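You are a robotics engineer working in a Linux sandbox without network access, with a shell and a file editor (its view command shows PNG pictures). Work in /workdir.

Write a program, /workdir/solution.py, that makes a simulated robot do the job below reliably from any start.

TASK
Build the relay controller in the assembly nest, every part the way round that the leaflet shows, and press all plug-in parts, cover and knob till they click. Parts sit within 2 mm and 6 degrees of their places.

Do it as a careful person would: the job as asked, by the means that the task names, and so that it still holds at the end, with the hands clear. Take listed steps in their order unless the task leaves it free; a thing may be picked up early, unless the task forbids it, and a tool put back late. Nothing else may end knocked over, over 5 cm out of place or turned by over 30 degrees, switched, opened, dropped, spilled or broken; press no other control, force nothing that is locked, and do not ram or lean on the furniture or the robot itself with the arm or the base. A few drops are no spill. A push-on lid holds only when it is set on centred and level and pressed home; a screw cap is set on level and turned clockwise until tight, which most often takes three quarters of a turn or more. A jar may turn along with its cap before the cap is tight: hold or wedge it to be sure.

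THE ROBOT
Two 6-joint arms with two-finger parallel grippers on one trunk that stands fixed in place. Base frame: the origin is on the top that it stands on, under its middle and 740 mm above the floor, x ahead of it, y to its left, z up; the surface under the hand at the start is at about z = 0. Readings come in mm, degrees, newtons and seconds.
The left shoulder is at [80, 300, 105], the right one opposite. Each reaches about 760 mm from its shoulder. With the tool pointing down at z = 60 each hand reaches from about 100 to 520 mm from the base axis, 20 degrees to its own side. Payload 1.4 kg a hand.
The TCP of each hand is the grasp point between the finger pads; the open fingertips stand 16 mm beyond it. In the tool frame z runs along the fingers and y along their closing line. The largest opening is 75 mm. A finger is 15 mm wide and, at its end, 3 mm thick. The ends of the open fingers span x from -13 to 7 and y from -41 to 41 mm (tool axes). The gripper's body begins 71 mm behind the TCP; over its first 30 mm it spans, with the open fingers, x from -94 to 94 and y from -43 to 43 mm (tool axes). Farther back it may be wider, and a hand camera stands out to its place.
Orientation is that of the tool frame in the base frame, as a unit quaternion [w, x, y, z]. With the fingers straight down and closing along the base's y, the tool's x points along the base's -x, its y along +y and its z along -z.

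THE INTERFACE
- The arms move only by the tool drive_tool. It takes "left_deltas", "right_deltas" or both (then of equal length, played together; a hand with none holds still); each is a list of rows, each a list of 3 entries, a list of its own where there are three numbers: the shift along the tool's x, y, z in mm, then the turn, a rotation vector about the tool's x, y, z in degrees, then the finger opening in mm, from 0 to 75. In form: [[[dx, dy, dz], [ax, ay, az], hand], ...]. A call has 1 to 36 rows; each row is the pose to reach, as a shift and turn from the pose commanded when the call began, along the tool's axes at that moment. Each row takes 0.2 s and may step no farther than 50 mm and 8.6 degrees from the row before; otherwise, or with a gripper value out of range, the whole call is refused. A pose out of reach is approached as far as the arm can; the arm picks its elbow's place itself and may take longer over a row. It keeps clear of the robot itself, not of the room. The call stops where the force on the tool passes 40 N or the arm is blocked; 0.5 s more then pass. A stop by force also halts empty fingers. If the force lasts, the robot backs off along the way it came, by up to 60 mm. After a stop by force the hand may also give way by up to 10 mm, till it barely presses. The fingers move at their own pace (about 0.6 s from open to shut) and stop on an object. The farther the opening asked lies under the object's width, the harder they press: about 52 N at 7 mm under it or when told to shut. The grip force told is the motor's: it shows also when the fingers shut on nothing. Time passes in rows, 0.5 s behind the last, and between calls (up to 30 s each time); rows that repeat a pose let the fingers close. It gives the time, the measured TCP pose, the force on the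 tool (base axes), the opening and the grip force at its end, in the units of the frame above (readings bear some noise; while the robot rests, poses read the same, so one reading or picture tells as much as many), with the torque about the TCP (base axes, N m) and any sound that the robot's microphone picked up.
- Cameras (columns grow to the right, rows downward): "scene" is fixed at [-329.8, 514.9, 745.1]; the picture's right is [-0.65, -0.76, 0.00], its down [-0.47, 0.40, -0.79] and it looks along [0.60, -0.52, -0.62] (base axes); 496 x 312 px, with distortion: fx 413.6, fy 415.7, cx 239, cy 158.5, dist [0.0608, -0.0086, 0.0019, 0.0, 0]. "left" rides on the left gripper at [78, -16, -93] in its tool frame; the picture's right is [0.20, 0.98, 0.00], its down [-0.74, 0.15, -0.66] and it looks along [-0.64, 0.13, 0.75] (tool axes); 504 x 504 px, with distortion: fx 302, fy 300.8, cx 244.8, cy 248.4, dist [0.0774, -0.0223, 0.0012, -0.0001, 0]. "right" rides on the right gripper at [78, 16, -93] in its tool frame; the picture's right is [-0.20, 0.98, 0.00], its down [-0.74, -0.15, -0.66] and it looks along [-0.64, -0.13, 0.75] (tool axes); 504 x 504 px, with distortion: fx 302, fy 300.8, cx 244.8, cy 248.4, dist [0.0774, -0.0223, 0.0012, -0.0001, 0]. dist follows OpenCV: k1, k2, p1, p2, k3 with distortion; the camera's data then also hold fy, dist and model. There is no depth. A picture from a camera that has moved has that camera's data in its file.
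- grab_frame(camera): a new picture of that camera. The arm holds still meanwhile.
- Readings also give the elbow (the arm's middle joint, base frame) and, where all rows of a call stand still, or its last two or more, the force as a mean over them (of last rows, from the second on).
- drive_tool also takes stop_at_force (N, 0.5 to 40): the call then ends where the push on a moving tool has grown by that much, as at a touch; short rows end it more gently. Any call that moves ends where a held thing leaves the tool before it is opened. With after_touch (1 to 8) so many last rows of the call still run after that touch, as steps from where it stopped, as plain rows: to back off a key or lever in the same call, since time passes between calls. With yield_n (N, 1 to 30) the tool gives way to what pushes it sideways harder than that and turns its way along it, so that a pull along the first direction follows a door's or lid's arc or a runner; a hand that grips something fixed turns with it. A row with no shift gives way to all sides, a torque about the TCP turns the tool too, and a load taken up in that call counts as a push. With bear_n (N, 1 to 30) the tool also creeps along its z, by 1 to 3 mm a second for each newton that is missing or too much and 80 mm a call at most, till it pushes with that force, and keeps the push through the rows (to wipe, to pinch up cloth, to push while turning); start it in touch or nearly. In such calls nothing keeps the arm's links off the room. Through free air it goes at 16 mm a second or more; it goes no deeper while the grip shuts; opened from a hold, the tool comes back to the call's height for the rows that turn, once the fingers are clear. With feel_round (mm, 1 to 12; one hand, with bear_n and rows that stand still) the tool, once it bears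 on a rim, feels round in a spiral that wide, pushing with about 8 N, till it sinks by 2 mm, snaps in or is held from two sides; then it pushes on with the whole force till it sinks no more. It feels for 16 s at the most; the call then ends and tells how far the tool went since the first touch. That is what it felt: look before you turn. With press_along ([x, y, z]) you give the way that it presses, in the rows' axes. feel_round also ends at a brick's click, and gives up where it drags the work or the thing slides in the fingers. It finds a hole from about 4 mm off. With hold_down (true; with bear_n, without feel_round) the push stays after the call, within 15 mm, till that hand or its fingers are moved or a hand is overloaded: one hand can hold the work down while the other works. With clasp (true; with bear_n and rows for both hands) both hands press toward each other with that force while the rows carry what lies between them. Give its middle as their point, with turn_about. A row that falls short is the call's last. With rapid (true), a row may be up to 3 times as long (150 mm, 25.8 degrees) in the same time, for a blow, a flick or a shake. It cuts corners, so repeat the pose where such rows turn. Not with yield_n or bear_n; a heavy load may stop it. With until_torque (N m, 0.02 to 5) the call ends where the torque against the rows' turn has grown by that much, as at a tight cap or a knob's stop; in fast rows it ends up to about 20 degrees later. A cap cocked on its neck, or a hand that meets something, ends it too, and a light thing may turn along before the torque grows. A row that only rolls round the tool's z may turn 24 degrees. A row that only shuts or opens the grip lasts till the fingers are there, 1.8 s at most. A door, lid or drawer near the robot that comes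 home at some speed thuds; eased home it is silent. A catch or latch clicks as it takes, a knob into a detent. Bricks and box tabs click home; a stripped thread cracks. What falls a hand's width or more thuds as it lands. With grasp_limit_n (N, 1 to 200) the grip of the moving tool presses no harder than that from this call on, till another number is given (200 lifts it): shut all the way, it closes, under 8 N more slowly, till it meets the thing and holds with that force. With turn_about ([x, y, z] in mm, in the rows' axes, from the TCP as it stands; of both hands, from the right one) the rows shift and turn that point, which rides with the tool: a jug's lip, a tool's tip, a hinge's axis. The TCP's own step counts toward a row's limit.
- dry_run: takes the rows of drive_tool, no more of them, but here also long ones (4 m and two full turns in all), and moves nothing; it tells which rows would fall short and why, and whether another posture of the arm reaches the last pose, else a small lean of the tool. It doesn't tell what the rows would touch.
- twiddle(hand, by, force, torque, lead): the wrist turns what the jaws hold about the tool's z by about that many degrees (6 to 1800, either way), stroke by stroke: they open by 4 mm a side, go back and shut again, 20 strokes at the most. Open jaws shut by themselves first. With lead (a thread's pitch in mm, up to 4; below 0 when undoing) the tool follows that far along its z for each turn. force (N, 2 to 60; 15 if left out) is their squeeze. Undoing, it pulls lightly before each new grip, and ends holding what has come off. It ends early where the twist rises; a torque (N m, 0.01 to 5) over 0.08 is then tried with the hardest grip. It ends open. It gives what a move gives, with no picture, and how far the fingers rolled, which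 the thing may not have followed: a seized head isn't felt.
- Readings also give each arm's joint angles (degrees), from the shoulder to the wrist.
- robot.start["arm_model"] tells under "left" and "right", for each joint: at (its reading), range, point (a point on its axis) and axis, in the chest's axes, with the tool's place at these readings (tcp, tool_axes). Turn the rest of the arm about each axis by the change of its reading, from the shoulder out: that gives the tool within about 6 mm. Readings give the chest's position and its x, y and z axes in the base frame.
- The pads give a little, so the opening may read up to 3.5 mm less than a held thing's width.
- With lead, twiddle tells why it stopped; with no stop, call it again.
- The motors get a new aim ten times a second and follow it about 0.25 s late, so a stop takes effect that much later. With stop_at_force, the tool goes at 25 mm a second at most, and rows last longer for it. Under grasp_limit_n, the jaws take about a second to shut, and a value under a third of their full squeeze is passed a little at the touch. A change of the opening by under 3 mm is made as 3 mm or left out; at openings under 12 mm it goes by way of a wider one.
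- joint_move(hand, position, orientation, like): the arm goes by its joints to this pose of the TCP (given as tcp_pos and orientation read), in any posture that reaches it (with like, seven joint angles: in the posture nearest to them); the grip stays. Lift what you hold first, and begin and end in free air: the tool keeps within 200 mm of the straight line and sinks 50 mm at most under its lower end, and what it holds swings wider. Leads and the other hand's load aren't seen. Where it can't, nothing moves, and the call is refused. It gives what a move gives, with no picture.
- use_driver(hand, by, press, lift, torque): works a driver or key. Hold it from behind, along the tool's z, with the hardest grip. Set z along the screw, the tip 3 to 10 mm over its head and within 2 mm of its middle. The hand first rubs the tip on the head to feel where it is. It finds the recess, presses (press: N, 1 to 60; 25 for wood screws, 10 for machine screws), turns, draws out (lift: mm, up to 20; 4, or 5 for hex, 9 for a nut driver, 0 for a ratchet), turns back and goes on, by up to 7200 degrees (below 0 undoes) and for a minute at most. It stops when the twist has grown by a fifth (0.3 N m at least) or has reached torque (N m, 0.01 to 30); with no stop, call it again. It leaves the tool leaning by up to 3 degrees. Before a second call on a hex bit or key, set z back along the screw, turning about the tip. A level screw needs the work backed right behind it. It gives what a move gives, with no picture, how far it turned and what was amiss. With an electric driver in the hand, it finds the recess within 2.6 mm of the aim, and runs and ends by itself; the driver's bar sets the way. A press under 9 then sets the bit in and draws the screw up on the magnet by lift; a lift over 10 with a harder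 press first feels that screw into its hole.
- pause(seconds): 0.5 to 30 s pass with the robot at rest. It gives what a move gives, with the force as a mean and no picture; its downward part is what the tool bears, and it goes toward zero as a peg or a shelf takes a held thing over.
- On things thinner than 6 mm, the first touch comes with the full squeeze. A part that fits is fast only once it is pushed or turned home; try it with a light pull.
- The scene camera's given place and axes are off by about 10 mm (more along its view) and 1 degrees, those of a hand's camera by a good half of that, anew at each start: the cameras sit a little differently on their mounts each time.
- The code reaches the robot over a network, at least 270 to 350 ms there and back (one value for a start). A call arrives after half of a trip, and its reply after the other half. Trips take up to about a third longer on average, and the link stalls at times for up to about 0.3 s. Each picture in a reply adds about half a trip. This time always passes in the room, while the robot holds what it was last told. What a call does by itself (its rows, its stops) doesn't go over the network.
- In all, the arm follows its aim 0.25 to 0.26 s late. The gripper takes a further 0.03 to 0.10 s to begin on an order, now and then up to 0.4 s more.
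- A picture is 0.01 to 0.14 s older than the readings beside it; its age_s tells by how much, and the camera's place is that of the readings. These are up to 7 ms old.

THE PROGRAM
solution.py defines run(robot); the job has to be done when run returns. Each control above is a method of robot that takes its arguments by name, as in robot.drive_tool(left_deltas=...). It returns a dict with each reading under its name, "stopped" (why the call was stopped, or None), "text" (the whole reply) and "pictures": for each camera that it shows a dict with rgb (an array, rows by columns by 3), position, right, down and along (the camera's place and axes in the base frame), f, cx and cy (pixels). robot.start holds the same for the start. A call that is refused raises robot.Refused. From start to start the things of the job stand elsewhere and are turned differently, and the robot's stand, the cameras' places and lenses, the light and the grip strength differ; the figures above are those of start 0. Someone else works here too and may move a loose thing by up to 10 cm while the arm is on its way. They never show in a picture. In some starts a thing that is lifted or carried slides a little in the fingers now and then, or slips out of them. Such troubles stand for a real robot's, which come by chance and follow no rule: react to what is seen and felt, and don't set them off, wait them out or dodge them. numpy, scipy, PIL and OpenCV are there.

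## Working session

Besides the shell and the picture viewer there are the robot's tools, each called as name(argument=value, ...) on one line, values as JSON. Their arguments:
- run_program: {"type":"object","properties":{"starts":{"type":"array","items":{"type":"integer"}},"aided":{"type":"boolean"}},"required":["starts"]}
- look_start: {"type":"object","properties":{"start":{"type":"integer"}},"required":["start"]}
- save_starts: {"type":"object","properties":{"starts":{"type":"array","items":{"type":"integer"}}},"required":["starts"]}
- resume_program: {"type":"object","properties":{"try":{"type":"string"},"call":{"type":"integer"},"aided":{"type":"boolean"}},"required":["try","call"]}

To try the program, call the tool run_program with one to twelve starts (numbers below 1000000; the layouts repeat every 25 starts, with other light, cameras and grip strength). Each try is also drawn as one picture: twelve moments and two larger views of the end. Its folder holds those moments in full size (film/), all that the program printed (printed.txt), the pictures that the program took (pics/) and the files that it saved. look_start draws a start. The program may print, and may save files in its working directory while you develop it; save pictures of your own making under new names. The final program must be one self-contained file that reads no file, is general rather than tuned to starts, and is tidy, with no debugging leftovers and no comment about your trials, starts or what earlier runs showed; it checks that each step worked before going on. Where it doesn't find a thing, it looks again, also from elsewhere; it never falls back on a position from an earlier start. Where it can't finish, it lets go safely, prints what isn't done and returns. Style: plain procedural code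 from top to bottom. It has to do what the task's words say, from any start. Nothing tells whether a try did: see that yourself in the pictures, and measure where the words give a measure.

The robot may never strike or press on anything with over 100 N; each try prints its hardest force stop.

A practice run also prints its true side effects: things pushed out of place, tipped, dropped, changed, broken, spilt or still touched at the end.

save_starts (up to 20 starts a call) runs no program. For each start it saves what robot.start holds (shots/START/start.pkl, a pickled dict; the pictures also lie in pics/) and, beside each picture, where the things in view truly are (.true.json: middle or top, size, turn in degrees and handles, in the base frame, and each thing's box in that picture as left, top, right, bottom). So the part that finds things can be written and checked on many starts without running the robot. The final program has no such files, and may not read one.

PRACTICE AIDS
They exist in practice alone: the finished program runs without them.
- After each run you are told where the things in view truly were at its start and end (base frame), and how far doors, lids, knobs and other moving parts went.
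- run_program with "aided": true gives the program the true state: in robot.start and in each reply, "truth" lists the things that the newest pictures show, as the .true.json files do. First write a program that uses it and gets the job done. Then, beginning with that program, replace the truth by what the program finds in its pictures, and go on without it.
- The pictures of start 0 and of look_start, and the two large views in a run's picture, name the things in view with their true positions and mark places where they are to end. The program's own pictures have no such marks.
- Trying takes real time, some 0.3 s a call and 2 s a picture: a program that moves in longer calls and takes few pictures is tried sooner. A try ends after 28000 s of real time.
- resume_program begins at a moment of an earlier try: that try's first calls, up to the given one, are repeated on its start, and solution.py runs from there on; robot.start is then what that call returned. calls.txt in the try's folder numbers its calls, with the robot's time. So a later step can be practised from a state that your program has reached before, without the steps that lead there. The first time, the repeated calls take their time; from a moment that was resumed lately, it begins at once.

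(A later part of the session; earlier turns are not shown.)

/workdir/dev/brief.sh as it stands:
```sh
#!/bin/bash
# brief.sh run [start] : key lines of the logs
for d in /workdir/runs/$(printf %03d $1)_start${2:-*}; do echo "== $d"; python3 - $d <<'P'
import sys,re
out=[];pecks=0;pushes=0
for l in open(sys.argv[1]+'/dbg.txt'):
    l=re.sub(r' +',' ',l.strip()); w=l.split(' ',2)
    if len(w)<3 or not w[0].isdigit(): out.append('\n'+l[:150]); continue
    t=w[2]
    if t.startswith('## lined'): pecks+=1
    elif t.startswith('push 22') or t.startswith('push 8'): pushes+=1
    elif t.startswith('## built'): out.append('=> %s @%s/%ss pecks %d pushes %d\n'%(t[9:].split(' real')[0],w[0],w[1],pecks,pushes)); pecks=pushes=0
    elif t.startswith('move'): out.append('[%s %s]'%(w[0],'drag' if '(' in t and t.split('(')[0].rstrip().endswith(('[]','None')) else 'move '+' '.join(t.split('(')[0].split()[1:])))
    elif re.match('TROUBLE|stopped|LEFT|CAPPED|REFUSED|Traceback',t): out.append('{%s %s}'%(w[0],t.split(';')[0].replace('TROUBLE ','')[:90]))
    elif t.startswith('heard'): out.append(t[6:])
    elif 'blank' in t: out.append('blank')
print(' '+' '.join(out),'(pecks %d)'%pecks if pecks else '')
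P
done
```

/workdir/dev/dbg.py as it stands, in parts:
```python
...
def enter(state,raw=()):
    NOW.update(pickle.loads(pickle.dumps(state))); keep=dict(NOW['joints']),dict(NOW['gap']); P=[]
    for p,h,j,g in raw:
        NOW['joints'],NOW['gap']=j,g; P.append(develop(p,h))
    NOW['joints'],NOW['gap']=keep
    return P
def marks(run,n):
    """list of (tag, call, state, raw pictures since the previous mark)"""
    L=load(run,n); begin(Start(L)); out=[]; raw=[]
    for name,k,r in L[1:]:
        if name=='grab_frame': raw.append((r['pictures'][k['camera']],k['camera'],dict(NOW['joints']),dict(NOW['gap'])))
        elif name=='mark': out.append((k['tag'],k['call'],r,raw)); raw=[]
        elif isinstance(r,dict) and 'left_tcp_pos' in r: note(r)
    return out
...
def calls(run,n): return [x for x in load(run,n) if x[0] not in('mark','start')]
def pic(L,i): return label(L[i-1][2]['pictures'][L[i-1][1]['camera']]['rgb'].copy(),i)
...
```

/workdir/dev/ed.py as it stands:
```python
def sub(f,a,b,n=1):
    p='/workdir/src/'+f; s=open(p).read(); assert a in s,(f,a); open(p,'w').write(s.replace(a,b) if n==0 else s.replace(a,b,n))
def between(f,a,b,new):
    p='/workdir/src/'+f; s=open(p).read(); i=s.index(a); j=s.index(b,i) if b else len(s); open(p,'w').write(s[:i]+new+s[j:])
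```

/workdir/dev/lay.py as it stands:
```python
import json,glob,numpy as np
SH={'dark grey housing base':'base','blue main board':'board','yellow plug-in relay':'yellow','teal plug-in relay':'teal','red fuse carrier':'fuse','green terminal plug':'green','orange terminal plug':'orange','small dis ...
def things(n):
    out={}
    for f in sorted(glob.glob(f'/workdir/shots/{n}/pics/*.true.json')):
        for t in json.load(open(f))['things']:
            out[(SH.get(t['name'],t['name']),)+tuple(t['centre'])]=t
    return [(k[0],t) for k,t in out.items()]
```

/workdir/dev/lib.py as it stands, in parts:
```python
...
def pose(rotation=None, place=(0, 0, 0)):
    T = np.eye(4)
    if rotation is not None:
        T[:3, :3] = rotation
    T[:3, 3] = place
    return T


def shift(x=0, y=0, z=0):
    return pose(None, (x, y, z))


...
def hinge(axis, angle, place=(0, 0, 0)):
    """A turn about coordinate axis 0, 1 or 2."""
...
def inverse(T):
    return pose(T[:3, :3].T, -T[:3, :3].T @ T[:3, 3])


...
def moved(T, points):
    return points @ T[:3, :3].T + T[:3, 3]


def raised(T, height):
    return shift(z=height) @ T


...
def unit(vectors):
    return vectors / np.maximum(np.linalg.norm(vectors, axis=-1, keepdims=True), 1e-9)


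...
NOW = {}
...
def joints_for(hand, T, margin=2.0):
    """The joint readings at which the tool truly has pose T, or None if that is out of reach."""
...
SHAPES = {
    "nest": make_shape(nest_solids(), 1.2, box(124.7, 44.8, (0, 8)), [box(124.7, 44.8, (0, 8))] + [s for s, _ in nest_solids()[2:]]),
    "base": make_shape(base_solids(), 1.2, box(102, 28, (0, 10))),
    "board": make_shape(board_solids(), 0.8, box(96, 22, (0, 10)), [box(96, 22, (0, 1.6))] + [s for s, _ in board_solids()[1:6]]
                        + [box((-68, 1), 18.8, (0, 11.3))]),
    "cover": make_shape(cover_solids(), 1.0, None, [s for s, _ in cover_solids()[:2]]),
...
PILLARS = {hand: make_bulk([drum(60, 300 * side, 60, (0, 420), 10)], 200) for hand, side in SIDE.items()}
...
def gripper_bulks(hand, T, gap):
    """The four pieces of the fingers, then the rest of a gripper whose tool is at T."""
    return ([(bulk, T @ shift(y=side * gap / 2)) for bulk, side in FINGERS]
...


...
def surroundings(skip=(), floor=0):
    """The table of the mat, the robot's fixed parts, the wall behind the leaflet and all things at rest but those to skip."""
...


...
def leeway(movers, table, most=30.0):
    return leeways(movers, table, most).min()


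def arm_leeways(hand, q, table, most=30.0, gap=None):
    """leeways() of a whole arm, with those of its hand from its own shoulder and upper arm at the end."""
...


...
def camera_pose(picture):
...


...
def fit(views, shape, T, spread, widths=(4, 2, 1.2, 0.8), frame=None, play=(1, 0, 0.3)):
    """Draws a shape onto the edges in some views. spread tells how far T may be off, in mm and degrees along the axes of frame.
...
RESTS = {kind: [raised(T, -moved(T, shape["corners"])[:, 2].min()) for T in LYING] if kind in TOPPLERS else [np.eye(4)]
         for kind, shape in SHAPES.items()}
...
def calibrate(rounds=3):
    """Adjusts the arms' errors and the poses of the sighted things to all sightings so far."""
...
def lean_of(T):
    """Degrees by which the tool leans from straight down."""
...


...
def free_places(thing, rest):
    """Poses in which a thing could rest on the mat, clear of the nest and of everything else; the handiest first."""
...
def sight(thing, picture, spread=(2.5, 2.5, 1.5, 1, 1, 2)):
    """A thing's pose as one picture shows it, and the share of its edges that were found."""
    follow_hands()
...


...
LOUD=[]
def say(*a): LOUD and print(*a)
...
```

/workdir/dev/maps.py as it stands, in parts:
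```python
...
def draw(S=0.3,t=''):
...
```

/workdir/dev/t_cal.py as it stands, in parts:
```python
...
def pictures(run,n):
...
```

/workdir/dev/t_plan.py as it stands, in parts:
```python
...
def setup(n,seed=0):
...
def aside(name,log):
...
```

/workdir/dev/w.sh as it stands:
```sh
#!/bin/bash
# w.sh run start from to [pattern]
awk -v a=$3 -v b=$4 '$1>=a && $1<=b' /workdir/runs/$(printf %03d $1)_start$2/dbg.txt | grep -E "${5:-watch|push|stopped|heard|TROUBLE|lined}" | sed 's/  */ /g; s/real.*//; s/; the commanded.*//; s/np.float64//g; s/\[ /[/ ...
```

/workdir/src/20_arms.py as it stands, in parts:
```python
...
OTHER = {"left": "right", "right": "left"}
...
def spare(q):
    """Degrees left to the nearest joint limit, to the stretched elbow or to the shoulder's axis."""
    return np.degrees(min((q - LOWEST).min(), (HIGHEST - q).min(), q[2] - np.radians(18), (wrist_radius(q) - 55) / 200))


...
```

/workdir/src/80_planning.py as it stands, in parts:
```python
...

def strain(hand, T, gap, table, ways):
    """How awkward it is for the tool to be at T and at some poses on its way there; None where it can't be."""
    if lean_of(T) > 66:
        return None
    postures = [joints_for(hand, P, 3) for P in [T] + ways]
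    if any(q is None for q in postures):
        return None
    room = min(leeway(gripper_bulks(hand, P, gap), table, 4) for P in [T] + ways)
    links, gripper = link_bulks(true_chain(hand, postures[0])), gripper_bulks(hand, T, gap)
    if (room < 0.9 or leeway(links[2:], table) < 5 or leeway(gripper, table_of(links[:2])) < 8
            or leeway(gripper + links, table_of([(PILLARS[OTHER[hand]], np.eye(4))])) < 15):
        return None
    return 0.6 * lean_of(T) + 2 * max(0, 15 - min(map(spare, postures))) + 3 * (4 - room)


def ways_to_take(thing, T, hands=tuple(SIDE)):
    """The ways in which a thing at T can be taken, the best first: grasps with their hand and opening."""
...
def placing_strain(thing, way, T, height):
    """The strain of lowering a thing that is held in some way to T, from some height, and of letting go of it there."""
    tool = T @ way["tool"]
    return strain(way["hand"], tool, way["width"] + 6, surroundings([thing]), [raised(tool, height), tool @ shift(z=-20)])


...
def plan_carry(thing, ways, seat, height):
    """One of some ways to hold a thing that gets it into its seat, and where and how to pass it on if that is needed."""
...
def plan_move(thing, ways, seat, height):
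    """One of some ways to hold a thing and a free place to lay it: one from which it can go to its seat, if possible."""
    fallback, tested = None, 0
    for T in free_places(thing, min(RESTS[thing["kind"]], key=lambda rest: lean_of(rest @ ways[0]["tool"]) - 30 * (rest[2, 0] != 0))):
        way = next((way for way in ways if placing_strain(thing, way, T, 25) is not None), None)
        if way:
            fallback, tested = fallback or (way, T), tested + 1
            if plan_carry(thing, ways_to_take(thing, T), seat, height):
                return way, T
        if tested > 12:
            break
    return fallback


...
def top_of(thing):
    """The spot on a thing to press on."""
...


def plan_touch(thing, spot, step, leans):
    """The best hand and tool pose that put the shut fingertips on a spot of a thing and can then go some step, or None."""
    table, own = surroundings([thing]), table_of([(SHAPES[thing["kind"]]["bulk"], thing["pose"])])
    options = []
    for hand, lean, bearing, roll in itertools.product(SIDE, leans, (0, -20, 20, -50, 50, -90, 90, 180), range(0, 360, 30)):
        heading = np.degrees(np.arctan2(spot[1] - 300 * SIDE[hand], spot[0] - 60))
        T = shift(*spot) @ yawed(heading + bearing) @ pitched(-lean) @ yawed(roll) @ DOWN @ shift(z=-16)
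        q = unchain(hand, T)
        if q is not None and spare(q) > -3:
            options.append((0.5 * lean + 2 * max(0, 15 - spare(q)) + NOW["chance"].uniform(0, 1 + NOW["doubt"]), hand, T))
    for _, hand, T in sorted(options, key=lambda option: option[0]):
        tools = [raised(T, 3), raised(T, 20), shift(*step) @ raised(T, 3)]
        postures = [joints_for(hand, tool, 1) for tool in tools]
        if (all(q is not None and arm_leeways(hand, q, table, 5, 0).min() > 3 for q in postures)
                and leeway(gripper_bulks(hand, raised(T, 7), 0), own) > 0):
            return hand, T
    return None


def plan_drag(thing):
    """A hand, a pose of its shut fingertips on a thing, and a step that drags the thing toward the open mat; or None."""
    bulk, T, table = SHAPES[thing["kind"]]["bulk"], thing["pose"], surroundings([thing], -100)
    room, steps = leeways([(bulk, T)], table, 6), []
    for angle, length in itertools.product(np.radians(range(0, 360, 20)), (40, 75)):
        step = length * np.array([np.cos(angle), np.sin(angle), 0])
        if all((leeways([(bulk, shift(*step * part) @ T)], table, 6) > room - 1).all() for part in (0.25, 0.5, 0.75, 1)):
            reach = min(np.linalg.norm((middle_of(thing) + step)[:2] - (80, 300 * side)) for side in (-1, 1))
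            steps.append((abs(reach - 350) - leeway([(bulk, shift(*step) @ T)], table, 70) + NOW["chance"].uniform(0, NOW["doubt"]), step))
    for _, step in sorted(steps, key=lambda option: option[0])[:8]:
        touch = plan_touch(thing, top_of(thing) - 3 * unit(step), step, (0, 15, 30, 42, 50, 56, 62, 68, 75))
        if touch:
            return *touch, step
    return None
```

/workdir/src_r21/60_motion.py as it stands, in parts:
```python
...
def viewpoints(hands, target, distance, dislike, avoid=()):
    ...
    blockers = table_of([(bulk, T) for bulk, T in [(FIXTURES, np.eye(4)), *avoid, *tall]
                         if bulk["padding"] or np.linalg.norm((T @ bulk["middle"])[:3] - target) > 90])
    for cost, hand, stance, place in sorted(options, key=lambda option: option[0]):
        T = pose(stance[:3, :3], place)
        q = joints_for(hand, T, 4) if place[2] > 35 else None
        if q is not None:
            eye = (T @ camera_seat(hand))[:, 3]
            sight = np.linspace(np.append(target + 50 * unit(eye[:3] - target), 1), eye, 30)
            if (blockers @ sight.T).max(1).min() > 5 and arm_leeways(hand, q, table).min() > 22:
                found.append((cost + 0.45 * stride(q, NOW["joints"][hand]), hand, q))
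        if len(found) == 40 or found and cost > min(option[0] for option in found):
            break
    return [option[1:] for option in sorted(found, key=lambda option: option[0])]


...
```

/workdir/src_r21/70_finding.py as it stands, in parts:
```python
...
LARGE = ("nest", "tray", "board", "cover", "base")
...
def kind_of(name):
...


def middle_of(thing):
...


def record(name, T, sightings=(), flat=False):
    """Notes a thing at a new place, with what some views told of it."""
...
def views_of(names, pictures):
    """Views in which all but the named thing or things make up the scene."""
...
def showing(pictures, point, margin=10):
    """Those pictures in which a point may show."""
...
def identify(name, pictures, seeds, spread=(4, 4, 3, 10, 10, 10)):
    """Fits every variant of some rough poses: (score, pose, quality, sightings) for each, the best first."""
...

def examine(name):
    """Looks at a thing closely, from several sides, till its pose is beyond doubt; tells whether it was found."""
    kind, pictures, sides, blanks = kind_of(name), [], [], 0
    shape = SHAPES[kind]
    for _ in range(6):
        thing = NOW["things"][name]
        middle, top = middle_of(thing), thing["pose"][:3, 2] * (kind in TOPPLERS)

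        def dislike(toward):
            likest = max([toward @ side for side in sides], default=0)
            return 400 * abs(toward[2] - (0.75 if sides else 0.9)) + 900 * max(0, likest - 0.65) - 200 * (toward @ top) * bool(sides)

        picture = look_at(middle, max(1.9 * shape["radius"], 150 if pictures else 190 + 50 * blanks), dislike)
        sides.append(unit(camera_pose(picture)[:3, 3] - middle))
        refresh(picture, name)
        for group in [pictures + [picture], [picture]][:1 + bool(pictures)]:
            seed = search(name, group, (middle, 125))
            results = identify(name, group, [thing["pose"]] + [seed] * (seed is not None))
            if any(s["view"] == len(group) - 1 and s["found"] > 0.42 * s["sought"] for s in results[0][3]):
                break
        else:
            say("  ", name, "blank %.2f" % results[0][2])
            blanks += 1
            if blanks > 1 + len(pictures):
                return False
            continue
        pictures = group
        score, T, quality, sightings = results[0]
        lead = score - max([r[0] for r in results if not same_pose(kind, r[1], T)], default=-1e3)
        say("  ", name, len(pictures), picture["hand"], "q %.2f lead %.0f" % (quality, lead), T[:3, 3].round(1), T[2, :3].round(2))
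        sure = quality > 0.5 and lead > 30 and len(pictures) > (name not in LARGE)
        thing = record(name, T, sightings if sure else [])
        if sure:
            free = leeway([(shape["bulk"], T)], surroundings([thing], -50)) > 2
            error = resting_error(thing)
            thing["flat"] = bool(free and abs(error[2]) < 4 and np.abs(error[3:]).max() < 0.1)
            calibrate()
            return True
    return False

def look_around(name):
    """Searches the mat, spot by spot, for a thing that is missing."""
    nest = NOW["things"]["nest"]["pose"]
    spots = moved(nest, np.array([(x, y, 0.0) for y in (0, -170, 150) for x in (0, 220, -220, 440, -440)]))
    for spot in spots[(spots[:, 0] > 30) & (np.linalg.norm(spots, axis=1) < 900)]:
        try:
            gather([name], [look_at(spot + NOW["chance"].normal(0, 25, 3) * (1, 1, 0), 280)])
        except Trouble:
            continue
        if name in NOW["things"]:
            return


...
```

```bash
cd /workdir/dev; python - <<'E'
from ed import *
sub('20_arms.py','''    """Degrees left to the nearest joint limit, to the stretched elbow or to the shoulder's axis."""''',
'''    """Degrees left to the nearest joint limit, to an elbow so straight that the arm sways, or to the shoulder's axis."""''')
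sub('20_arms.py','q[2] - np.radians(18)','q[2] - np.radians(40)')
sub('60_motion.py','''            if (blockers @ sight.T).max(1).min() > 5 and arm_leeways(hand, q, table).min() > 22:''',
'''            if (blockers @ sight.T).max(1).min() > 5 and arm_leeways(hand, q, np.vstack([table, PILLARS[OTHER[hand]]["planes"]])).min() > 22:''')
sub('70_finding.py','''            results = identify(name, group, [thing["pose"]] + [seed] * (seed is not None))
''','''            seeds = [thing["pose"]] + [seed] * (seed is not None)
            results = identify(name, group, seeds + [seeds[-1] @ shift(x) for x in (-24, -12, 12, 24) if name in LARGE])
''')
sub('70_finding.py','len(pictures) > (name not in LARGE)','len(pictures) > (name not in LARGE or quality < 0.68)')
between('80_planning.py','    for _, step in sorted(steps, key',None,'''    trail = {"cover": 18, "knob": 6}.get(thing["kind"], 3)
    for _, step in sorted(steps, key=lambda option: option[0])[:8]:
        spots = [top_of(thing) - trail * unit(step) + along * T[:3, 0] for along in ((0, -50, 50) if thing["kind"] == "cover" else (0,))]
        touch = plan_touch(thing, min(spots, key=distance_from_shoulder), step, (0, 15, 30, 42, 50, 56, 62, 68, 75))
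        if touch:
            return *touch, step
    return None
''')
sub('80_planning.py','''            reach = min(np.linalg.norm((middle_of(thing) + step)[:2] - (80, 300 * side)) for side in (-1, 1))
            steps.append((abs(reach - 350) - leeway''','''            steps.append((abs(distance_from_shoulder(middle_of(thing) + step) - 350) - leeway''')
sub('80_planning.py','''def plan_drag(thing):
    """A hand, a pose of its shut fingertips on a thing, and a step that drags the thing toward the open mat; or None."""
''','''def distance_from_shoulder(point):
    return np.hypot(point[0] - 80, abs(point[1]) - 300)


def plan_drag(thing):
    """A hand, a pose of its shut fingertips on a thing, and a step that drags the thing toward the open mat; or None.

    The fingertips go behind the middle of a tall thing, so that it doesn't tip over.
    """
''')
E
cd ..; ./build.sh; cd dev; (python t_plan.py 9 2 3 7 8 > /tmp/p1.txt 2>&1 &  python t_plan.py 17 18 21 24 0 > /tmp/p2.txt 2>&1; wait); cat /tmp/p1.txt /tmp/p2.txt
```

```text
9 24s base(230,137):move 2s; teal relay(762,-305):drag56,drag42,drag29,movez 3s; second yellow relay(475,-469):move 1s; fuse(445,-343):movez 1s; display(781,-450):drag68,drag68,drag50,drag42,move 2s; knob(744,-120):drag68,drag50,drag42,drag29 1s; orange plug(534,-196):move 2s | view far 361 angle 24 elev 37 x 0.8 routes 1 [46, 8, 0, 20, 15, 46, 4, 31, 38, 20, 16]
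2 22s clear second yellow relay:movez; fuse(95,-119):movez 1s; display(344,-206):move 1s; cover(775,286):drag50,move 2s | view far 285 angle 37 elev 41 x 0.9 routes 1 [32, 8, 0, 11, 41, 51, 4, 18, 22, 17, 20]
3 31s clear yellow relay:movez; clear green plug:movez; board(620,334):move 0s; teal relay(110,192):movez 5s; cover(772,282):drag62,drag50,drag42,drag29 1s; knob(231,-240):move 2s; orange plug(179,222):move 2s; green plug(296,-195):movez 1s | view far 284 angle 36 elev 41 x 0.9 routes 1 [35, 8, 0, 11, 11, 62, 4, 21, 15, 20, 18]
7 19s fuse(431,90):move 1s; cover(768,303):move 1s; green plug(310,274):movez 1s | view far 361 angle 29 elev 38 x 0.9 routes 1 [32, 52, 5, 11, 41, 62, 4, 18, 41, 5, 34]
8 23s clear yellow relay:movez; fuse(53,-94):movez 1s; cover(799,255):drag56,move 1s | view far 285 angle 31 elev 41 x 0.9 routes 1 [35, 52, 0, 11, 41, 62, 4, 20, 6, 5, 16]
17 22s board(637,308):move 0s; teal relay(475,127):movez 1s; cover(805,235):drag75,drag50,drag42,drag29,move 1s | view far 285 angle 36 elev 41 x 0.9 routes 1 [32, 8, 0, 11, 11, 51, 10, 20, 6, 5, 16]
18 24s clear yellow relay:movez; board(618,335):move 0s; cover(783,263):drag56,move 1s; orange plug(23,97):move 1s; green plug(529,171):movez 2s | view far 360 angle 31 elev 38 x 0.9 routes 1 [32, 8, 0, 11, 11, 46, 4, 22, 41, 5, 20]
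21 22s board(576,290):move 0s; teal relay?; teal relay(309,-212):move 3s; cover(797,282):drag68,drag50,drag42,drag29,drag14 1s | view far 361 angle 37 elev 31 x 0.9 routes 1 [32, 8, 16, 11, 11, 51, 4, 18, 6, 5, 20]
24 20s teal relay(420,69):move 1s; cover(752,252):drag50,move 1s; green plug(364,-219):move 1s | view far 360 angle 36 elev 38 x 0.9 routes 1 [35, 39, 5, 11, 41, 51, 10, 20, 22, 5, 18]
0 34s clear fuse:drag0,drag0,drag0,drag0; display(401,-479):move 1s; green plug(175,-241):movez 1s | view far 285 angle 60 elev 39 x 0.9 routes 1 [33, 23, 5, 18, 20, 49, 16, 27, 37, 45, 25]
```

```bash
cd /workdir/dev; python - <<'E'
from ed import *
sub('80_planning.py','''        if (all(q is not None and arm_leeways(hand, q, table, 5, 0).min() > 3 for q in postures)
                and leeway(gripper_bulks(hand, raised(T, 7), 0), own) > 0):
            return hand, T
''','''        tip, *rest = (leeway(part, own) for part in split_at_tips(gripper_bulks(hand, raised(T, 7), 0)))
        if 0 < tip < min(rest) - 1.5 and all(q is not None and arm_leeways(hand, q, table, 5, 0).min() > 3 for q in postures):
            return hand, T
''')
sub('80_planning.py','''        tip, *rest = (leeway(part, own) for part in split_at_tips(gripper_bulks(hand, raised(T, 7), 0)))
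        if 0 < tip < min(rest) - 1.5 and all(''','''        gripper = gripper_bulks(hand, raised(T, 7), 0)
        tips, rest = leeway(gripper[0:4:2], own), leeway(gripper[1:4:2] + gripper[4:], own)
        if 0 < tips < rest - 1.5 and all(''')
E
cd ..; ./build.sh; cd dev; (python t_plan.py 9 3 8 > /tmp/p1.txt 2>&1 &  python t_plan.py 17 21 18 > /tmp/p2.txt 2>&1; wait); cat /tmp/p1.txt /tmp/p2.txt; python - <<'E'
from t_plan import *
setup(0)
th=NOW['things']['fuse']; nest=NOW['things']['nest']['pose']
for k in range(5):
    th=NOW['things']['fuse']; print((inverse(nest)@th['pose']).round(2)[:3].ravel(), len(ways_to_take(th,th['pose'])))
    log=[]; aside('fuse',log); print(log)
E
./brief.sh 21 200
```

```text
9 24s base(230,137):move 2s; teal relay(762,-305):drag56,drag42,drag29,movez 2s; second yellow relay(475,-469):move 1s; fuse(445,-343):movez 1s; display(781,-450):drag68,drag68,drag56,drag42,move 2s; knob(744,-120):drag68,drag50,drag42,drag29 1s; orange plug(534,-196):move 1s | view far 361 angle 24 elev 37 x 0.8 routes 1 [46, 8, 0, 20, 15, 46, 4, 31, 38, 20, 16]
3 29s clear yellow relay:movez; clear green plug:movez; board(620,334):move 0s; teal relay(110,192):movez 4s; cover(772,282):drag62,drag50,drag42,drag29 1s; knob(231,-240):move 2s; orange plug(179,222):move 1s; green plug(296,-195):movez 1s | view far 284 angle 36 elev 41 x 0.9 routes 1 [35, 8, 0, 11, 11, 62, 4, 21, 15, 20, 18]
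8 22s clear yellow relay:movez; fuse(53,-94):movez 1s; cover(799,255):drag56,move 1s | view far 285 angle 31 elev 41 x 0.9 routes 1 [35, 52, 0, 11, 41, 62, 4, 20, 6, 5, 16]
17 21s board(637,308):move 0s; teal relay(475,127):movez 1s; cover(805,235):drag68,drag50,drag42,drag29,move 1s | view far 285 angle 36 elev 41 x 0.9 routes 1 [32, 8, 0, 11, 11, 51, 10, 20, 6, 5, 16]
21 22s board(576,290):move 0s; teal relay?; teal relay(309,-212):move 2s; cover(797,282):drag68,drag50,drag42,drag29,drag14 1s | view far 361 angle 37 elev 31 x 0.9 routes 1 [32, 8, 16, 11, 11, 51, 4, 18, 6, 5, 20]
18 25s clear yellow relay:movez; board(618,335):move 0s; cover(783,263):drag56,move 1s; orange plug(23,97):move 1s; green plug(529,171):movez 1s | view far 360 angle 31 elev 38 x 0.9 routes 1 [32, 8, 0, 11, 11, 46, 4, 22, 41, 5, 20]
[ -0.     0.98   0.17 100.66  -0.    -0.17   0.98  -2.29   1.     0.     0.    20.2 ] 21
['drag0']
[ -0.     0.98   0.17  37.87  -0.    -0.17   0.98 -13.36   1.     0.     0.    20.2 ] 29
['drag0']
[ -0.     0.98   0.17 -24.91  -0.    -0.17   0.98  -2.29   1.     0.     0.    20.2 ] 32
['drag0']
[-0.    0.98  0.17 -3.05 -0.   -0.17  0.98 23.75  1.    0.    0.   20.2 ] 28
['drag0']
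[-0.    0.98  0.17 18.8  -0.   -0.17  0.98 49.8   1.    0.    0.   20.2 ] 20
['drag0']
== /workdir/runs/021_start200
 [26 move teal relay] [44 move fuse] [61 drag] [78 move base] [85 drag] {103 the fingers missed the base} => base @140/249s pecks 1 pushes 1
 => board @197/329s pecks 3 pushes 2
 snap => yellow relay @273/450s pecks 3 pushes 3
 [278 move teal relay] snap => teal relay @366/609s pecks 3 pushes 2
 snap => second yellow relay @426/722s pecks 2 pushes 2
 [431 move fuse] snap => fuse @474/812s pecks 1 pushes 1
 snap => display @506/868s pecks 1 pushes 1
 snap => cover @546/935s pecks 1 pushes 1
 snap => knob @577/996s pecks 1 pushes 1
 snap => orange plug @646/1108s pecks 3 pushes 2
 [651 drag] [662 move green plug] snap => green plug @736/1272s pecks 3 pushes 2
 
```

```bash
cd /workdir/dev; python - <<'E'
from t_plan import *
from maps import draw
setup(0)
th=NOW['things']['fuse']; nest=NOW['things']['nest']['pose']
ways=ways_to_take(th,th['pose'])[:12]
print([(w['hand'],round(w['cost']),round(w['width'])) for w in ways])
rest=min(RESTS['fuse'], key=lambda rest: lean_of(rest @ ways[0]["tool"]) - 30 * (rest[2, 0] != 0))
print(rest, lean_of(rest@ways[0]['tool']))
F=free_places(th,rest); print(len(F),[T[:2,3].round() for T in F[:10]])
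print([moved(w['tool'],np.array([0,0,16.])).round(1) for w in ways])
im=draw(0.6)
cv2.imwrite('../v/a.png',im[...,::-1])
E
./w.sh 21 200 55 125 'move|carry|TROUBLE|closed|hover'; ./w.sh 21 200 645 670 'move|carry|TROUBLE|closed|hover|plug'
```

```text
[('right', 0, 32), ('right', 3, 32), ('right', 9, 32), ('right', 12, 32), ('right', 16, 32), ('right', 17, 32), ('right', 18, 32), ('right', 21, 32), ('left', 27, 32), ('right', 27, 32), ('left', 30, 32), ('right', 30, 32)]
[[ 0.   0.  -1.   0. ]
 [ 0.   1.   0.   0. ]
 [ 1.   0.   0.   4.7]
 [ 0.   0.   0.   1. ]] 0.0
207 [array([428.,  68.]), array([322., 365.]), array([455.,  48.]), array([316., 367.]), array([439.,  61.]), array([157., -75.]), array([442., 100.]), array([268., 260.]), array([ 445., -202.]), array([309., 357.])]
[array([-5.,  0., 16.]), array([-5.,  0.,  7.]), array([-4.8,  0. , 17.3]), array([-4.8,  0. ,  8.3]), array([-4.8,  0. , 14.7]), array([-4.8,  0. ,  5.7]), array([-4.3,  0. , 18.5]), array([-4.3,  0. ,  9.5]), array([-3.5,  0. , 19.5]), array([-3.5,  0. , 19.5]), array([-3.5,  0. , 10.5]), array([-3.5,  0. , 10.5])]
 61 116 carry base None None
 61 116 move base [] ('right', (0.0), array([20. , -34.64, 0. ]))
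 69 136 carry base ('left', 9) None
 72 146 hover q 0.74 [-0.1 1.8 -0.9 -0.6 0.3 0. ]
 76 151 closed [0.9 0.3 0.2 0.2 -0. 0.1] 55.4 56
 78 153 carry base None None
 78 153 move base ('left', 0, array([224.27, 250.47, 2.46])) False
 85 163 carry base None None
 85 163 move base [] ('left', (0.0), array([37.5 , -64.95, 0. ]))
 93 178 carry base ('left', 24) None
 95 181 hover q 0.60 [2.3 0.8 -0.6 -1.3 -0.4 1.7]
 101 190 closed [-0.6 -0.4 0.2 0.3 0.1 0.1] 3.9 56
 103 192 TROUBLE the fingers missed the base
 107 198 carry base ('left', 6) None
 109 202 hover q 0.71 [-0.1 -3.5 -2.2 0.9 -0.3 0. ]
 113 208 closed [0.3 -0.2 -0.5 -0.1 0.3 -0.1] 55.4 56
 115 209 carry base ('left', 0) None
 646 1108 ## built orange plug 
 649 1117 green plug 1 left q 0.75 lead 92 [161.1 -253.6 8.3] [-1. -0.01 -0.07]
 651 1122 green plug 2 left q 0.70 lead 273 [161.3 -254.1 6.5] [-1. -0. -0.02]
 651 1122 carry green plug None None
 651 1122 move green plug [] ('right', (0.0), array([13.02, 73.86, 0. ]))
 660 1145 green plug 1 right q 0.59 lead 81 [166.6 -188.8 11.1] [-1. -0.02 -0.04]
 662 1149 green plug 2 right q 0.59 lead 210 [166.8 -190.3 6.8] [-1. -0.01 -0.03]
 662 1149 carry green plug None None
 662 1149 move green plug ('left', (19.74901602640451), array([357.46, 143.68, 6.45])) False
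 665 1160 hover q 0.72 [-0.4 -1.3 3.3 0.7 -0.4 0.3]
 669 1166 closed [0.6 1.5 -0.3 0. -0.2 -0.1] 30.1 31.0
```

View /workdir/v/a.png

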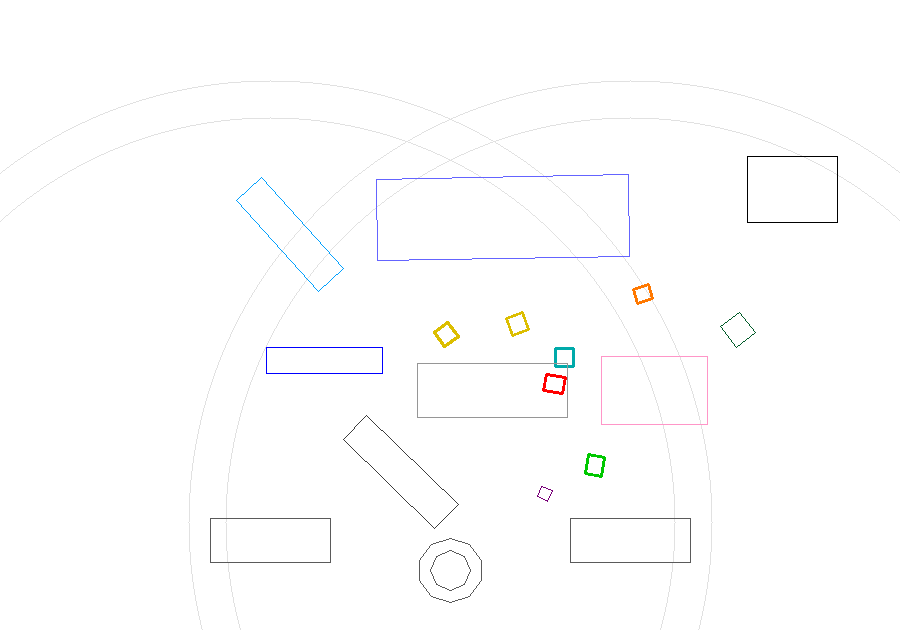

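```bash
cd /workdir/dev; ./w.sh 21 200 56 118 '.' | grep -v settled; python - <<'E'
from dbg import *
L=calls(21,200)
idx=[i for i in range(56,112) if L[i-1][0]=='grab_frame']; print(idx)
ims=[cv2.resize(pic(L,i),(330,330)) for i in idx][:12]
while len(ims)%6: ims.append(ims[0]*0)
cv2.imwrite('../v/a.png',np.vstack([np.hstack(ims[j:j+6]) for j in range(0,len(ims),6)])[...,::-1])
E
```

```text
 61 116 base 1 right q 0.73 lead 43 [156.1 86.8 2.4] [-0. -0.24 0.97]
 61 116 carry base None None
 61 116 move base [] ('right', (0.0), array([20. , -34.64, 0. ]))
 69 136 base 1 right q 0.69 lead 203 [172. 60.6 0.6] [-0. -0.01 1. ]
 69 136 carry base ('left', 9) None
 69 136 ## plan base 
 72 146 hover q 0.74 [-0.1 1.8 -0.9 -0.6 0.3 0. ]
 76 151 closed [0.9 0.3 0.2 0.2 -0. 0.1] 55.4 56
 78 153 held q 0.71 [0.71] [0.1 -0.7 -1.3 0.4 -0.3 0. ] 2
 78 153 carry base None None
 78 153 move base ('left', 0, array([224.27, 250.47, 2.46])) False
 80 157 held q 0.81 [0.81] [-0.3 -0.1 -0.1 0.2 0.1 -0.2] 2
 85 163 base 1 left q 0.76 lead 55 [224.8 251. -1.1] [0.01 -0.17 0.99]
 85 163 carry base None None
 85 163 move base [] ('left', (0.0), array([37.5 , -64.95, 0. ]))
 93 178 base 1 left q 0.66 lead 64 [243.2 232.6 4.1] [-0.09 -0.22 0.97]
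 93 178 carry base ('left', 24) None
 93 178 ## plan base 
 95 181 hover q 0.60 [2.3 0.8 -0.6 -1.3 -0.4 1.7]
 101 190 closed [-0.6 -0.4 0.2 0.3 0.1 0.1] 3.9 56
 103 192 TROUBLE the fingers missed the base
 103 192 ## trouble base 
 107 198 base 1 left q 0.88 lead 107 [267.1 205.2 -1.3] [-0. 0.02 1. ]
 107 198 carry base ('left', 6) None
 107 198 ## plan base 
 109 202 hover q 0.71 [-0.1 -3.5 -2.2 0.9 -0.3 0. ]
 113 208 closed [0.3 -0.2 -0.5 -0.1 0.3 -0.1] 55.4 56
 115 209 held q 0.72 [0.72] [0.4 -1. -0.9 -0.1 -0.1 0. ] 2
 115 209 carry base ('left', 0) None
 115 209 ## held base 
[59, 61, 63, 69, 72, 78, 80, 85, 87, 93, 95, 105, 107, 109]
```

View /workdir/v/a.png

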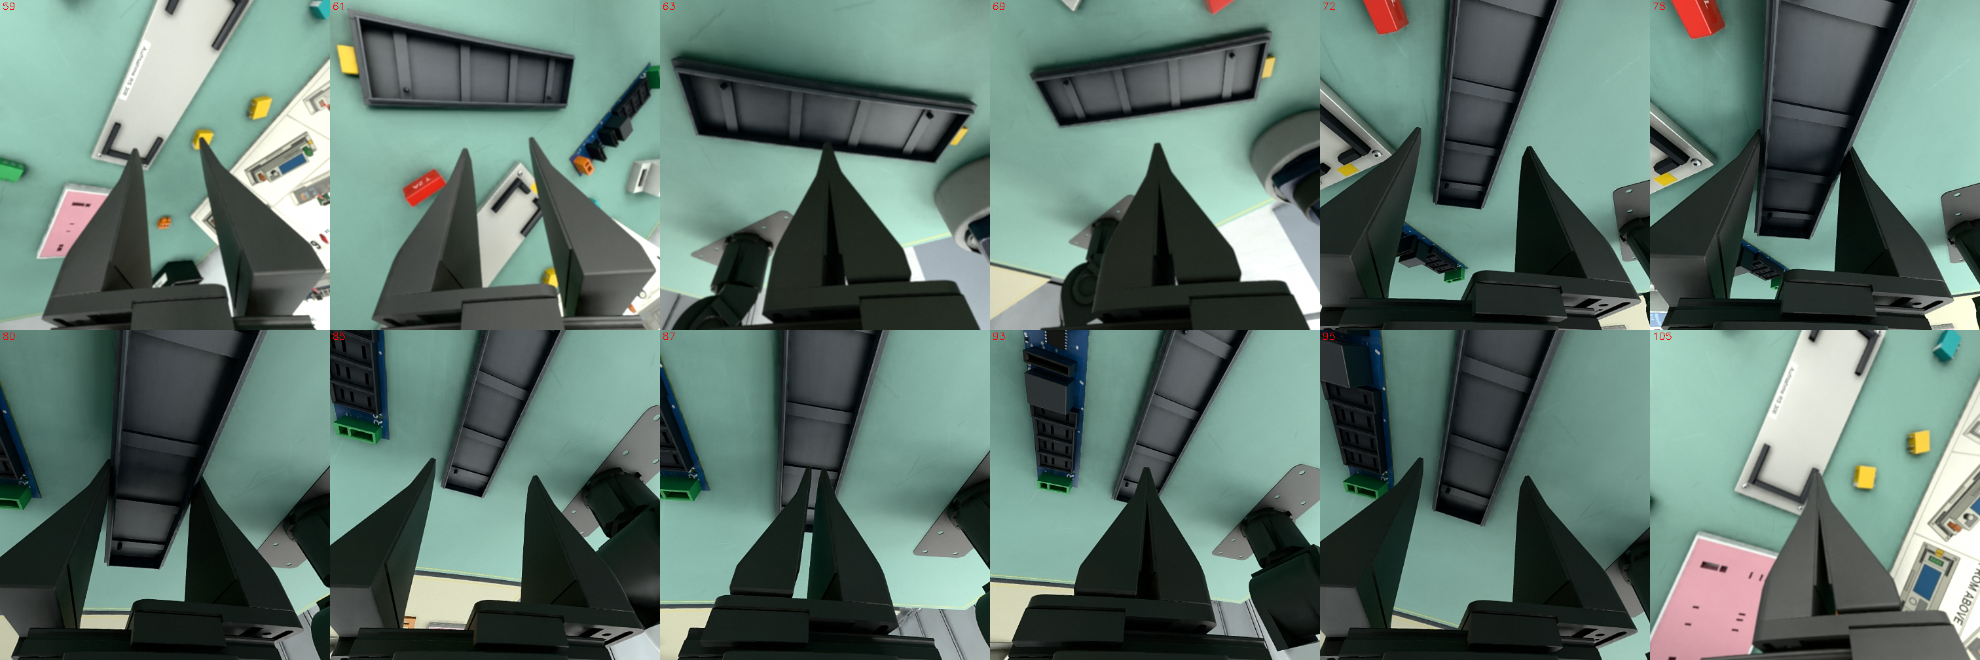

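```bash
cd /workdir/dev; python - <<'E'
from ed import *
sub('70_finding.py','''def examine(name):''','''def levelled(thing, eye):
    """The pose at rest on the mat that looks most like a thing's pose from some place."""
    rest, middle, seen = thing["rest"], SHAPES[thing["kind"]]["middle"], middle_of(thing)
    place = eye + (seen - eye) * (moved(rest, middle)[2] - eye[2]) / (seen[2] - eye[2])
    turn = thing["pose"] @ inverse(rest)
    return hinge(2, np.arctan2(turn[1, 0] - turn[0, 1], turn[0, 0] + turn[1, 1]), place) @ pose(rest[:3, :3]) @ shift(*-middle)


def note_resting(name, pictures, T, quality, sightings):
    """Notes a thing that was fitted to some pictures; as lying flat if it touches nothing else and looks as good that way."""
    shape, thing = SHAPES[kind_of(name)], record(name, T)
    start = levelled(thing, camera_pose(pictures[-1])[:3, 3])
    flat = fit(views_of(name, pictures), shape, start, (4, 4, 3, 0.5, 0.5, 4), (5, 3, 1.8, 1.2, 0.8))
    free = leeway([(shape["bulk"], P) for P in (T, start, flat[0])], surroundings([thing], -50)) > 2
    say("   flat", free, "%.2f" % flat[1], flat[0][:3, 3].round(1), flat[0][2, :3].round(2))
    if free and flat[1] > quality - 0.1:
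        record(name, flat[0], flat[2], abs(moved(flat[0], shape["middle"])[2] - moved(start, shape["middle"])[2]) < 5)
    else:
        record(name, T, sightings)
    calibrate()


def examine(name):''')
between('70_finding.py','        sure = quality > 0.5','def look_around','''        if quality > 0.5 and lead > 30 and len(pictures) > (name not in LARGE or quality < 0.68):
            note_resting(name, pictures, T, quality, sightings)
            return True
        record(name, T)
    return False


''')
sub('80_planning.py','''def strain(hand, T, gap, table, ways):''','''def strain(hand, T, gap, table, ways, lenient=False):''')
sub('80_planning.py','joints_for(hand, P, 3) for P in [T] + ways]','joints_for(hand, P, 3 - 1.5 * lenient) for P in [T] + ways]')
sub('80_planning.py','if (room < 0.9 or','if (room < 0.9 - lenient or')
sub('80_planning.py','[raised(tool, height), tool @ shift(z=-20)])','[raised(tool, height), tool @ shift(z=-20)], "held" in way)')
sub('80_planning.py','''        way = next((way for way in ways if placing_strain(thing, way, T, 25) is not None), None)
        if way:
            fallback, tested = fallback or (way, T), tested + 1
            if plan_carry(thing, ways_to_take(thing, T), seat, height):
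                return way, T
''','''        move = next(((way, raised(T, drop)) for drop in (0, 2.5, 5) for way in ways
                     if placing_strain(thing, way, raised(T, drop), 25) is not None), None)
        if move:
            fallback, tested = fallback or move, tested + 1
            if plan_carry(thing, ways_to_take(thing, T), seat, height):
                return move
''')
E
grep -n resting_error ../src/*.py; cd ..; ./build.sh; cd dev; python - <<'E'
from dbg import *
import gc
lib.LOUD.append(1)
for n in (200,203,215):
    M=marks(21,n)
    for tag,c,st,raw in M:
        if tag.startswith('plan '):
            name=tag[5:]
            P=enter(st,raw[-2:])
            th=NOW['things'][name]; P=showing(P,middle_of(th))[-(1 if name in LARGE else 2):]
            if not P: continue
            T,q,s=fit(views_of(name,P),SHAPES[th['kind']],th['pose'],(4,4,3,10,10,10),(3,1.8,1.2,.8))
            print(n,c,name,'%.2f'%q,T[:3,3].round(1),T[2,:3].round(2),end=' ')
            note_resting(name,P,T,q,s)
    del M; gc.collect()
E
```

```text
../src/50_calibration.py:11:def resting_error(thing):
../src/50_calibration.py:32:            vector[at] -= firmness * resting_error(thing)
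      heard snap
      heard snap
      heard snap
      heard snap
      heard snap
      heard snap
      heard snap
      heard snap
      heard snap
200 69 base 0.71 [172.   60.8   0. ] [-0.   -0.01  1.  ]    flat True 0.72 [172.   60.8  -0. ] [-0.  0.  1.]
200 93 base 0.72 [243.9 232.6   5.9] [-0.08 -0.26  0.96]    flat True 0.61 [242.2 233.5   2.7] [-0.01 -0.    1.  ]
200 107 base 0.88 [268.6 205.1  -3.2] [-0.    0.01  1.  ]    flat True 0.88 [268.8 205.   -3.4] [0. 0. 1.]
200 143 board 0.84 [336.9 213.1   0.6] [0. 0. 1.]    flat True 0.84 [336.9 213.1   0.6] [0. 0. 1.]
200 202 yellow relay 0.84 [ 414.2 -104.6    6.5] [ 1.  0. -0.]    flat True 0.84 [ 414.2 -104.6    6.5] [ 1.  0. -0.]
200 301 teal relay 0.81 [330.6 177.2   5.9] [ 1.   -0.01  0.  ]    flat True 0.81 [330.6 177.2   6. ] [ 1. -0.  0.]
200 373 second yellow relay 0.76 [441.1 -41.1   6.3] [1.   0.01 0.  ]    flat True 0.76 [441.1 -41.1   6.3] [1. 0. 0.]
200 448 fuse 0.82 [409.3  -8.3  -0.4] [-0.02  0.    1.  ]    flat True 0.83 [409.2  -8.2  -0.4] [-0.01  0.    1.  ]
200 479 display 0.72 [ 391.8 -476.5   -1.5] [ 0.   -0.02  1.  ]    flat True 0.71 [ 391.9 -476.3   -1.6] [ 0.   -0.01  1.  ]
200 509 cover 0.89 [547.3 271.1  -0.1] [-0.  0.  1.]    flat True 0.89 [547.3 271.1  -0.1] [-0.  0.  1.]
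200 551 knob 0.85 [ 117.  -155.9    0.2] [0.01 0.02 1.  ]    flat True 0.85 [ 117.2 -155.9    0.5] [0.   0.01 1.  ]
200 582 orange plug 0.83 [ 448.5 -304.3    4.5] [ 1.   -0.01  0.02]    flat True 0.83 [ 448.5 -304.3    4.7] [ 1. -0.  0.]
200 680 green plug 0.81 [356.  143.7   5.6] [-1.    0.   -0.02]    flat True 0.82 [356.  143.7   5.4] [-1.    0.   -0.01]
      heard thud
      heard snap
      heard snap
      heard snap
      heard snap
      heard snap
203 96 base 0.81 [324.9 392.3   0.4] [-0.    0.02  1.  ]    flat True 0.81 [324.9 392.2   0.6] [-0.    0.02  1.  ]
203 127 board 0.78 [608.7 338.   -0.2] [-0.01  0.01  1.  ]    flat True 0.78 [608.7 338.   -0.2] [-0.01  0.01  1.  ]
203 224 yellow relay 0.85 [426.6  27.5   6.9] [ 1.   -0.   -0.01]    flat True 0.85 [426.6  27.5   6.8] [ 1.   -0.   -0.01]
203 252 yellow relay 0.84 [415.5  45.2   7.3] [ 1.    0.01 -0.01]    flat True 0.85 [415.5  45.3   7.5] [ 1.    0.   -0.01]
203 340 teal relay 0.70 [414.6  78.5   6.8] [1.   0.02 0.01]    flat True 0.69 [414.6  78.6   6.8] [1.   0.01 0.  ]
203 545 second yellow relay 0.80 [274.2 270.2   8.3] [1.   0.   0.01]    flat True 0.80 [274.2 270.3   8.3] [1. 0. 0.]
203 680 fuse 0.84 [337.  -26.8   4.7] [-1.  0. -0.]    flat True 0.83 [336.9 -26.8   4.6] [-1.  0. -0.]
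203 745 display 0.65 [ 230.3 -136.7    1.6] [-0.    0.01  1.  ]    flat True 0.65 [ 230.4 -136.6    1.5] [-0.    0.01  1.  ]
      heard snap
      heard snap
      heard snap
      heard snap
      heard snap
215 51 base 0.73 [330.7 342.8  -1.8] [-0. -0.  1.]    flat True 0.80 [330.  334.7  -1.8] [-0. -0.  1.]
215 84 board 0.73 [120.3 127.1  -0.6] [-0.   -0.01  1.  ]    flat True 0.73 [120.3 127.1  -0.7] [-0.   -0.01  1.  ]
215 118 yellow relay 0.81 [ 454.5 -196.6    6.8] [ 1.   -0.   -0.02]    flat True 0.81 [ 454.4 -196.5    6.7] [ 1.   -0.   -0.01]
215 162 teal relay 0.82 [432.1  25.5   6.3] [ 1.   -0.01 -0.02]    flat True 0.82 [432.   25.4   6.1] [ 1.   -0.   -0.01]
215 210 second yellow relay 0.83 [ 534.5 -327.1    7.8] [ 1.    0.   -0.01]    flat True 0.81 [ 534.4 -327.2    7.8] [ 1.    0.   -0.01]
215 241 second yellow relay 0.85 [330.8 236.7  -0.6] [ 0.01 -0.01  1.  ]    flat True 0.85 [330.8 236.9  -0.6] [ 0.   -0.01  1.  ]
215 270 fuse 0.78 [419.9 -69.5   5. ] [-1.    0.01 -0.04]    flat True 0.78 [419.9 -69.4   4.7] [-1.    0.   -0.01]
215 313 fuse 0.78 [394.1  19.9   3.8] [1.   0.02 0.  ]    flat True 0.79 [394.1  20.2   3.6] [1.   0.01 0.  ]
215 342 fuse 0.83 [310.2 246.9  -0.6] [-0.   -0.01  1.  ]    flat True 0.83 [310.2 247.   -0.5] [-0. -0.  1.]
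215 424 display 0.68 [408.7 -18.5  -0.8] [ 0.01 -0.    1.  ]    flat True 0.68 [408.8 -18.5  -0.9] [ 0.01 -0.    1.  ]
215 464 cover 0.83 [446.8 357.8   0.5] [ 0.   -0.01  1.  ]    flat True 0.82 [447.  357.8   0.5] [ 0.   -0.01  1.  ]
```

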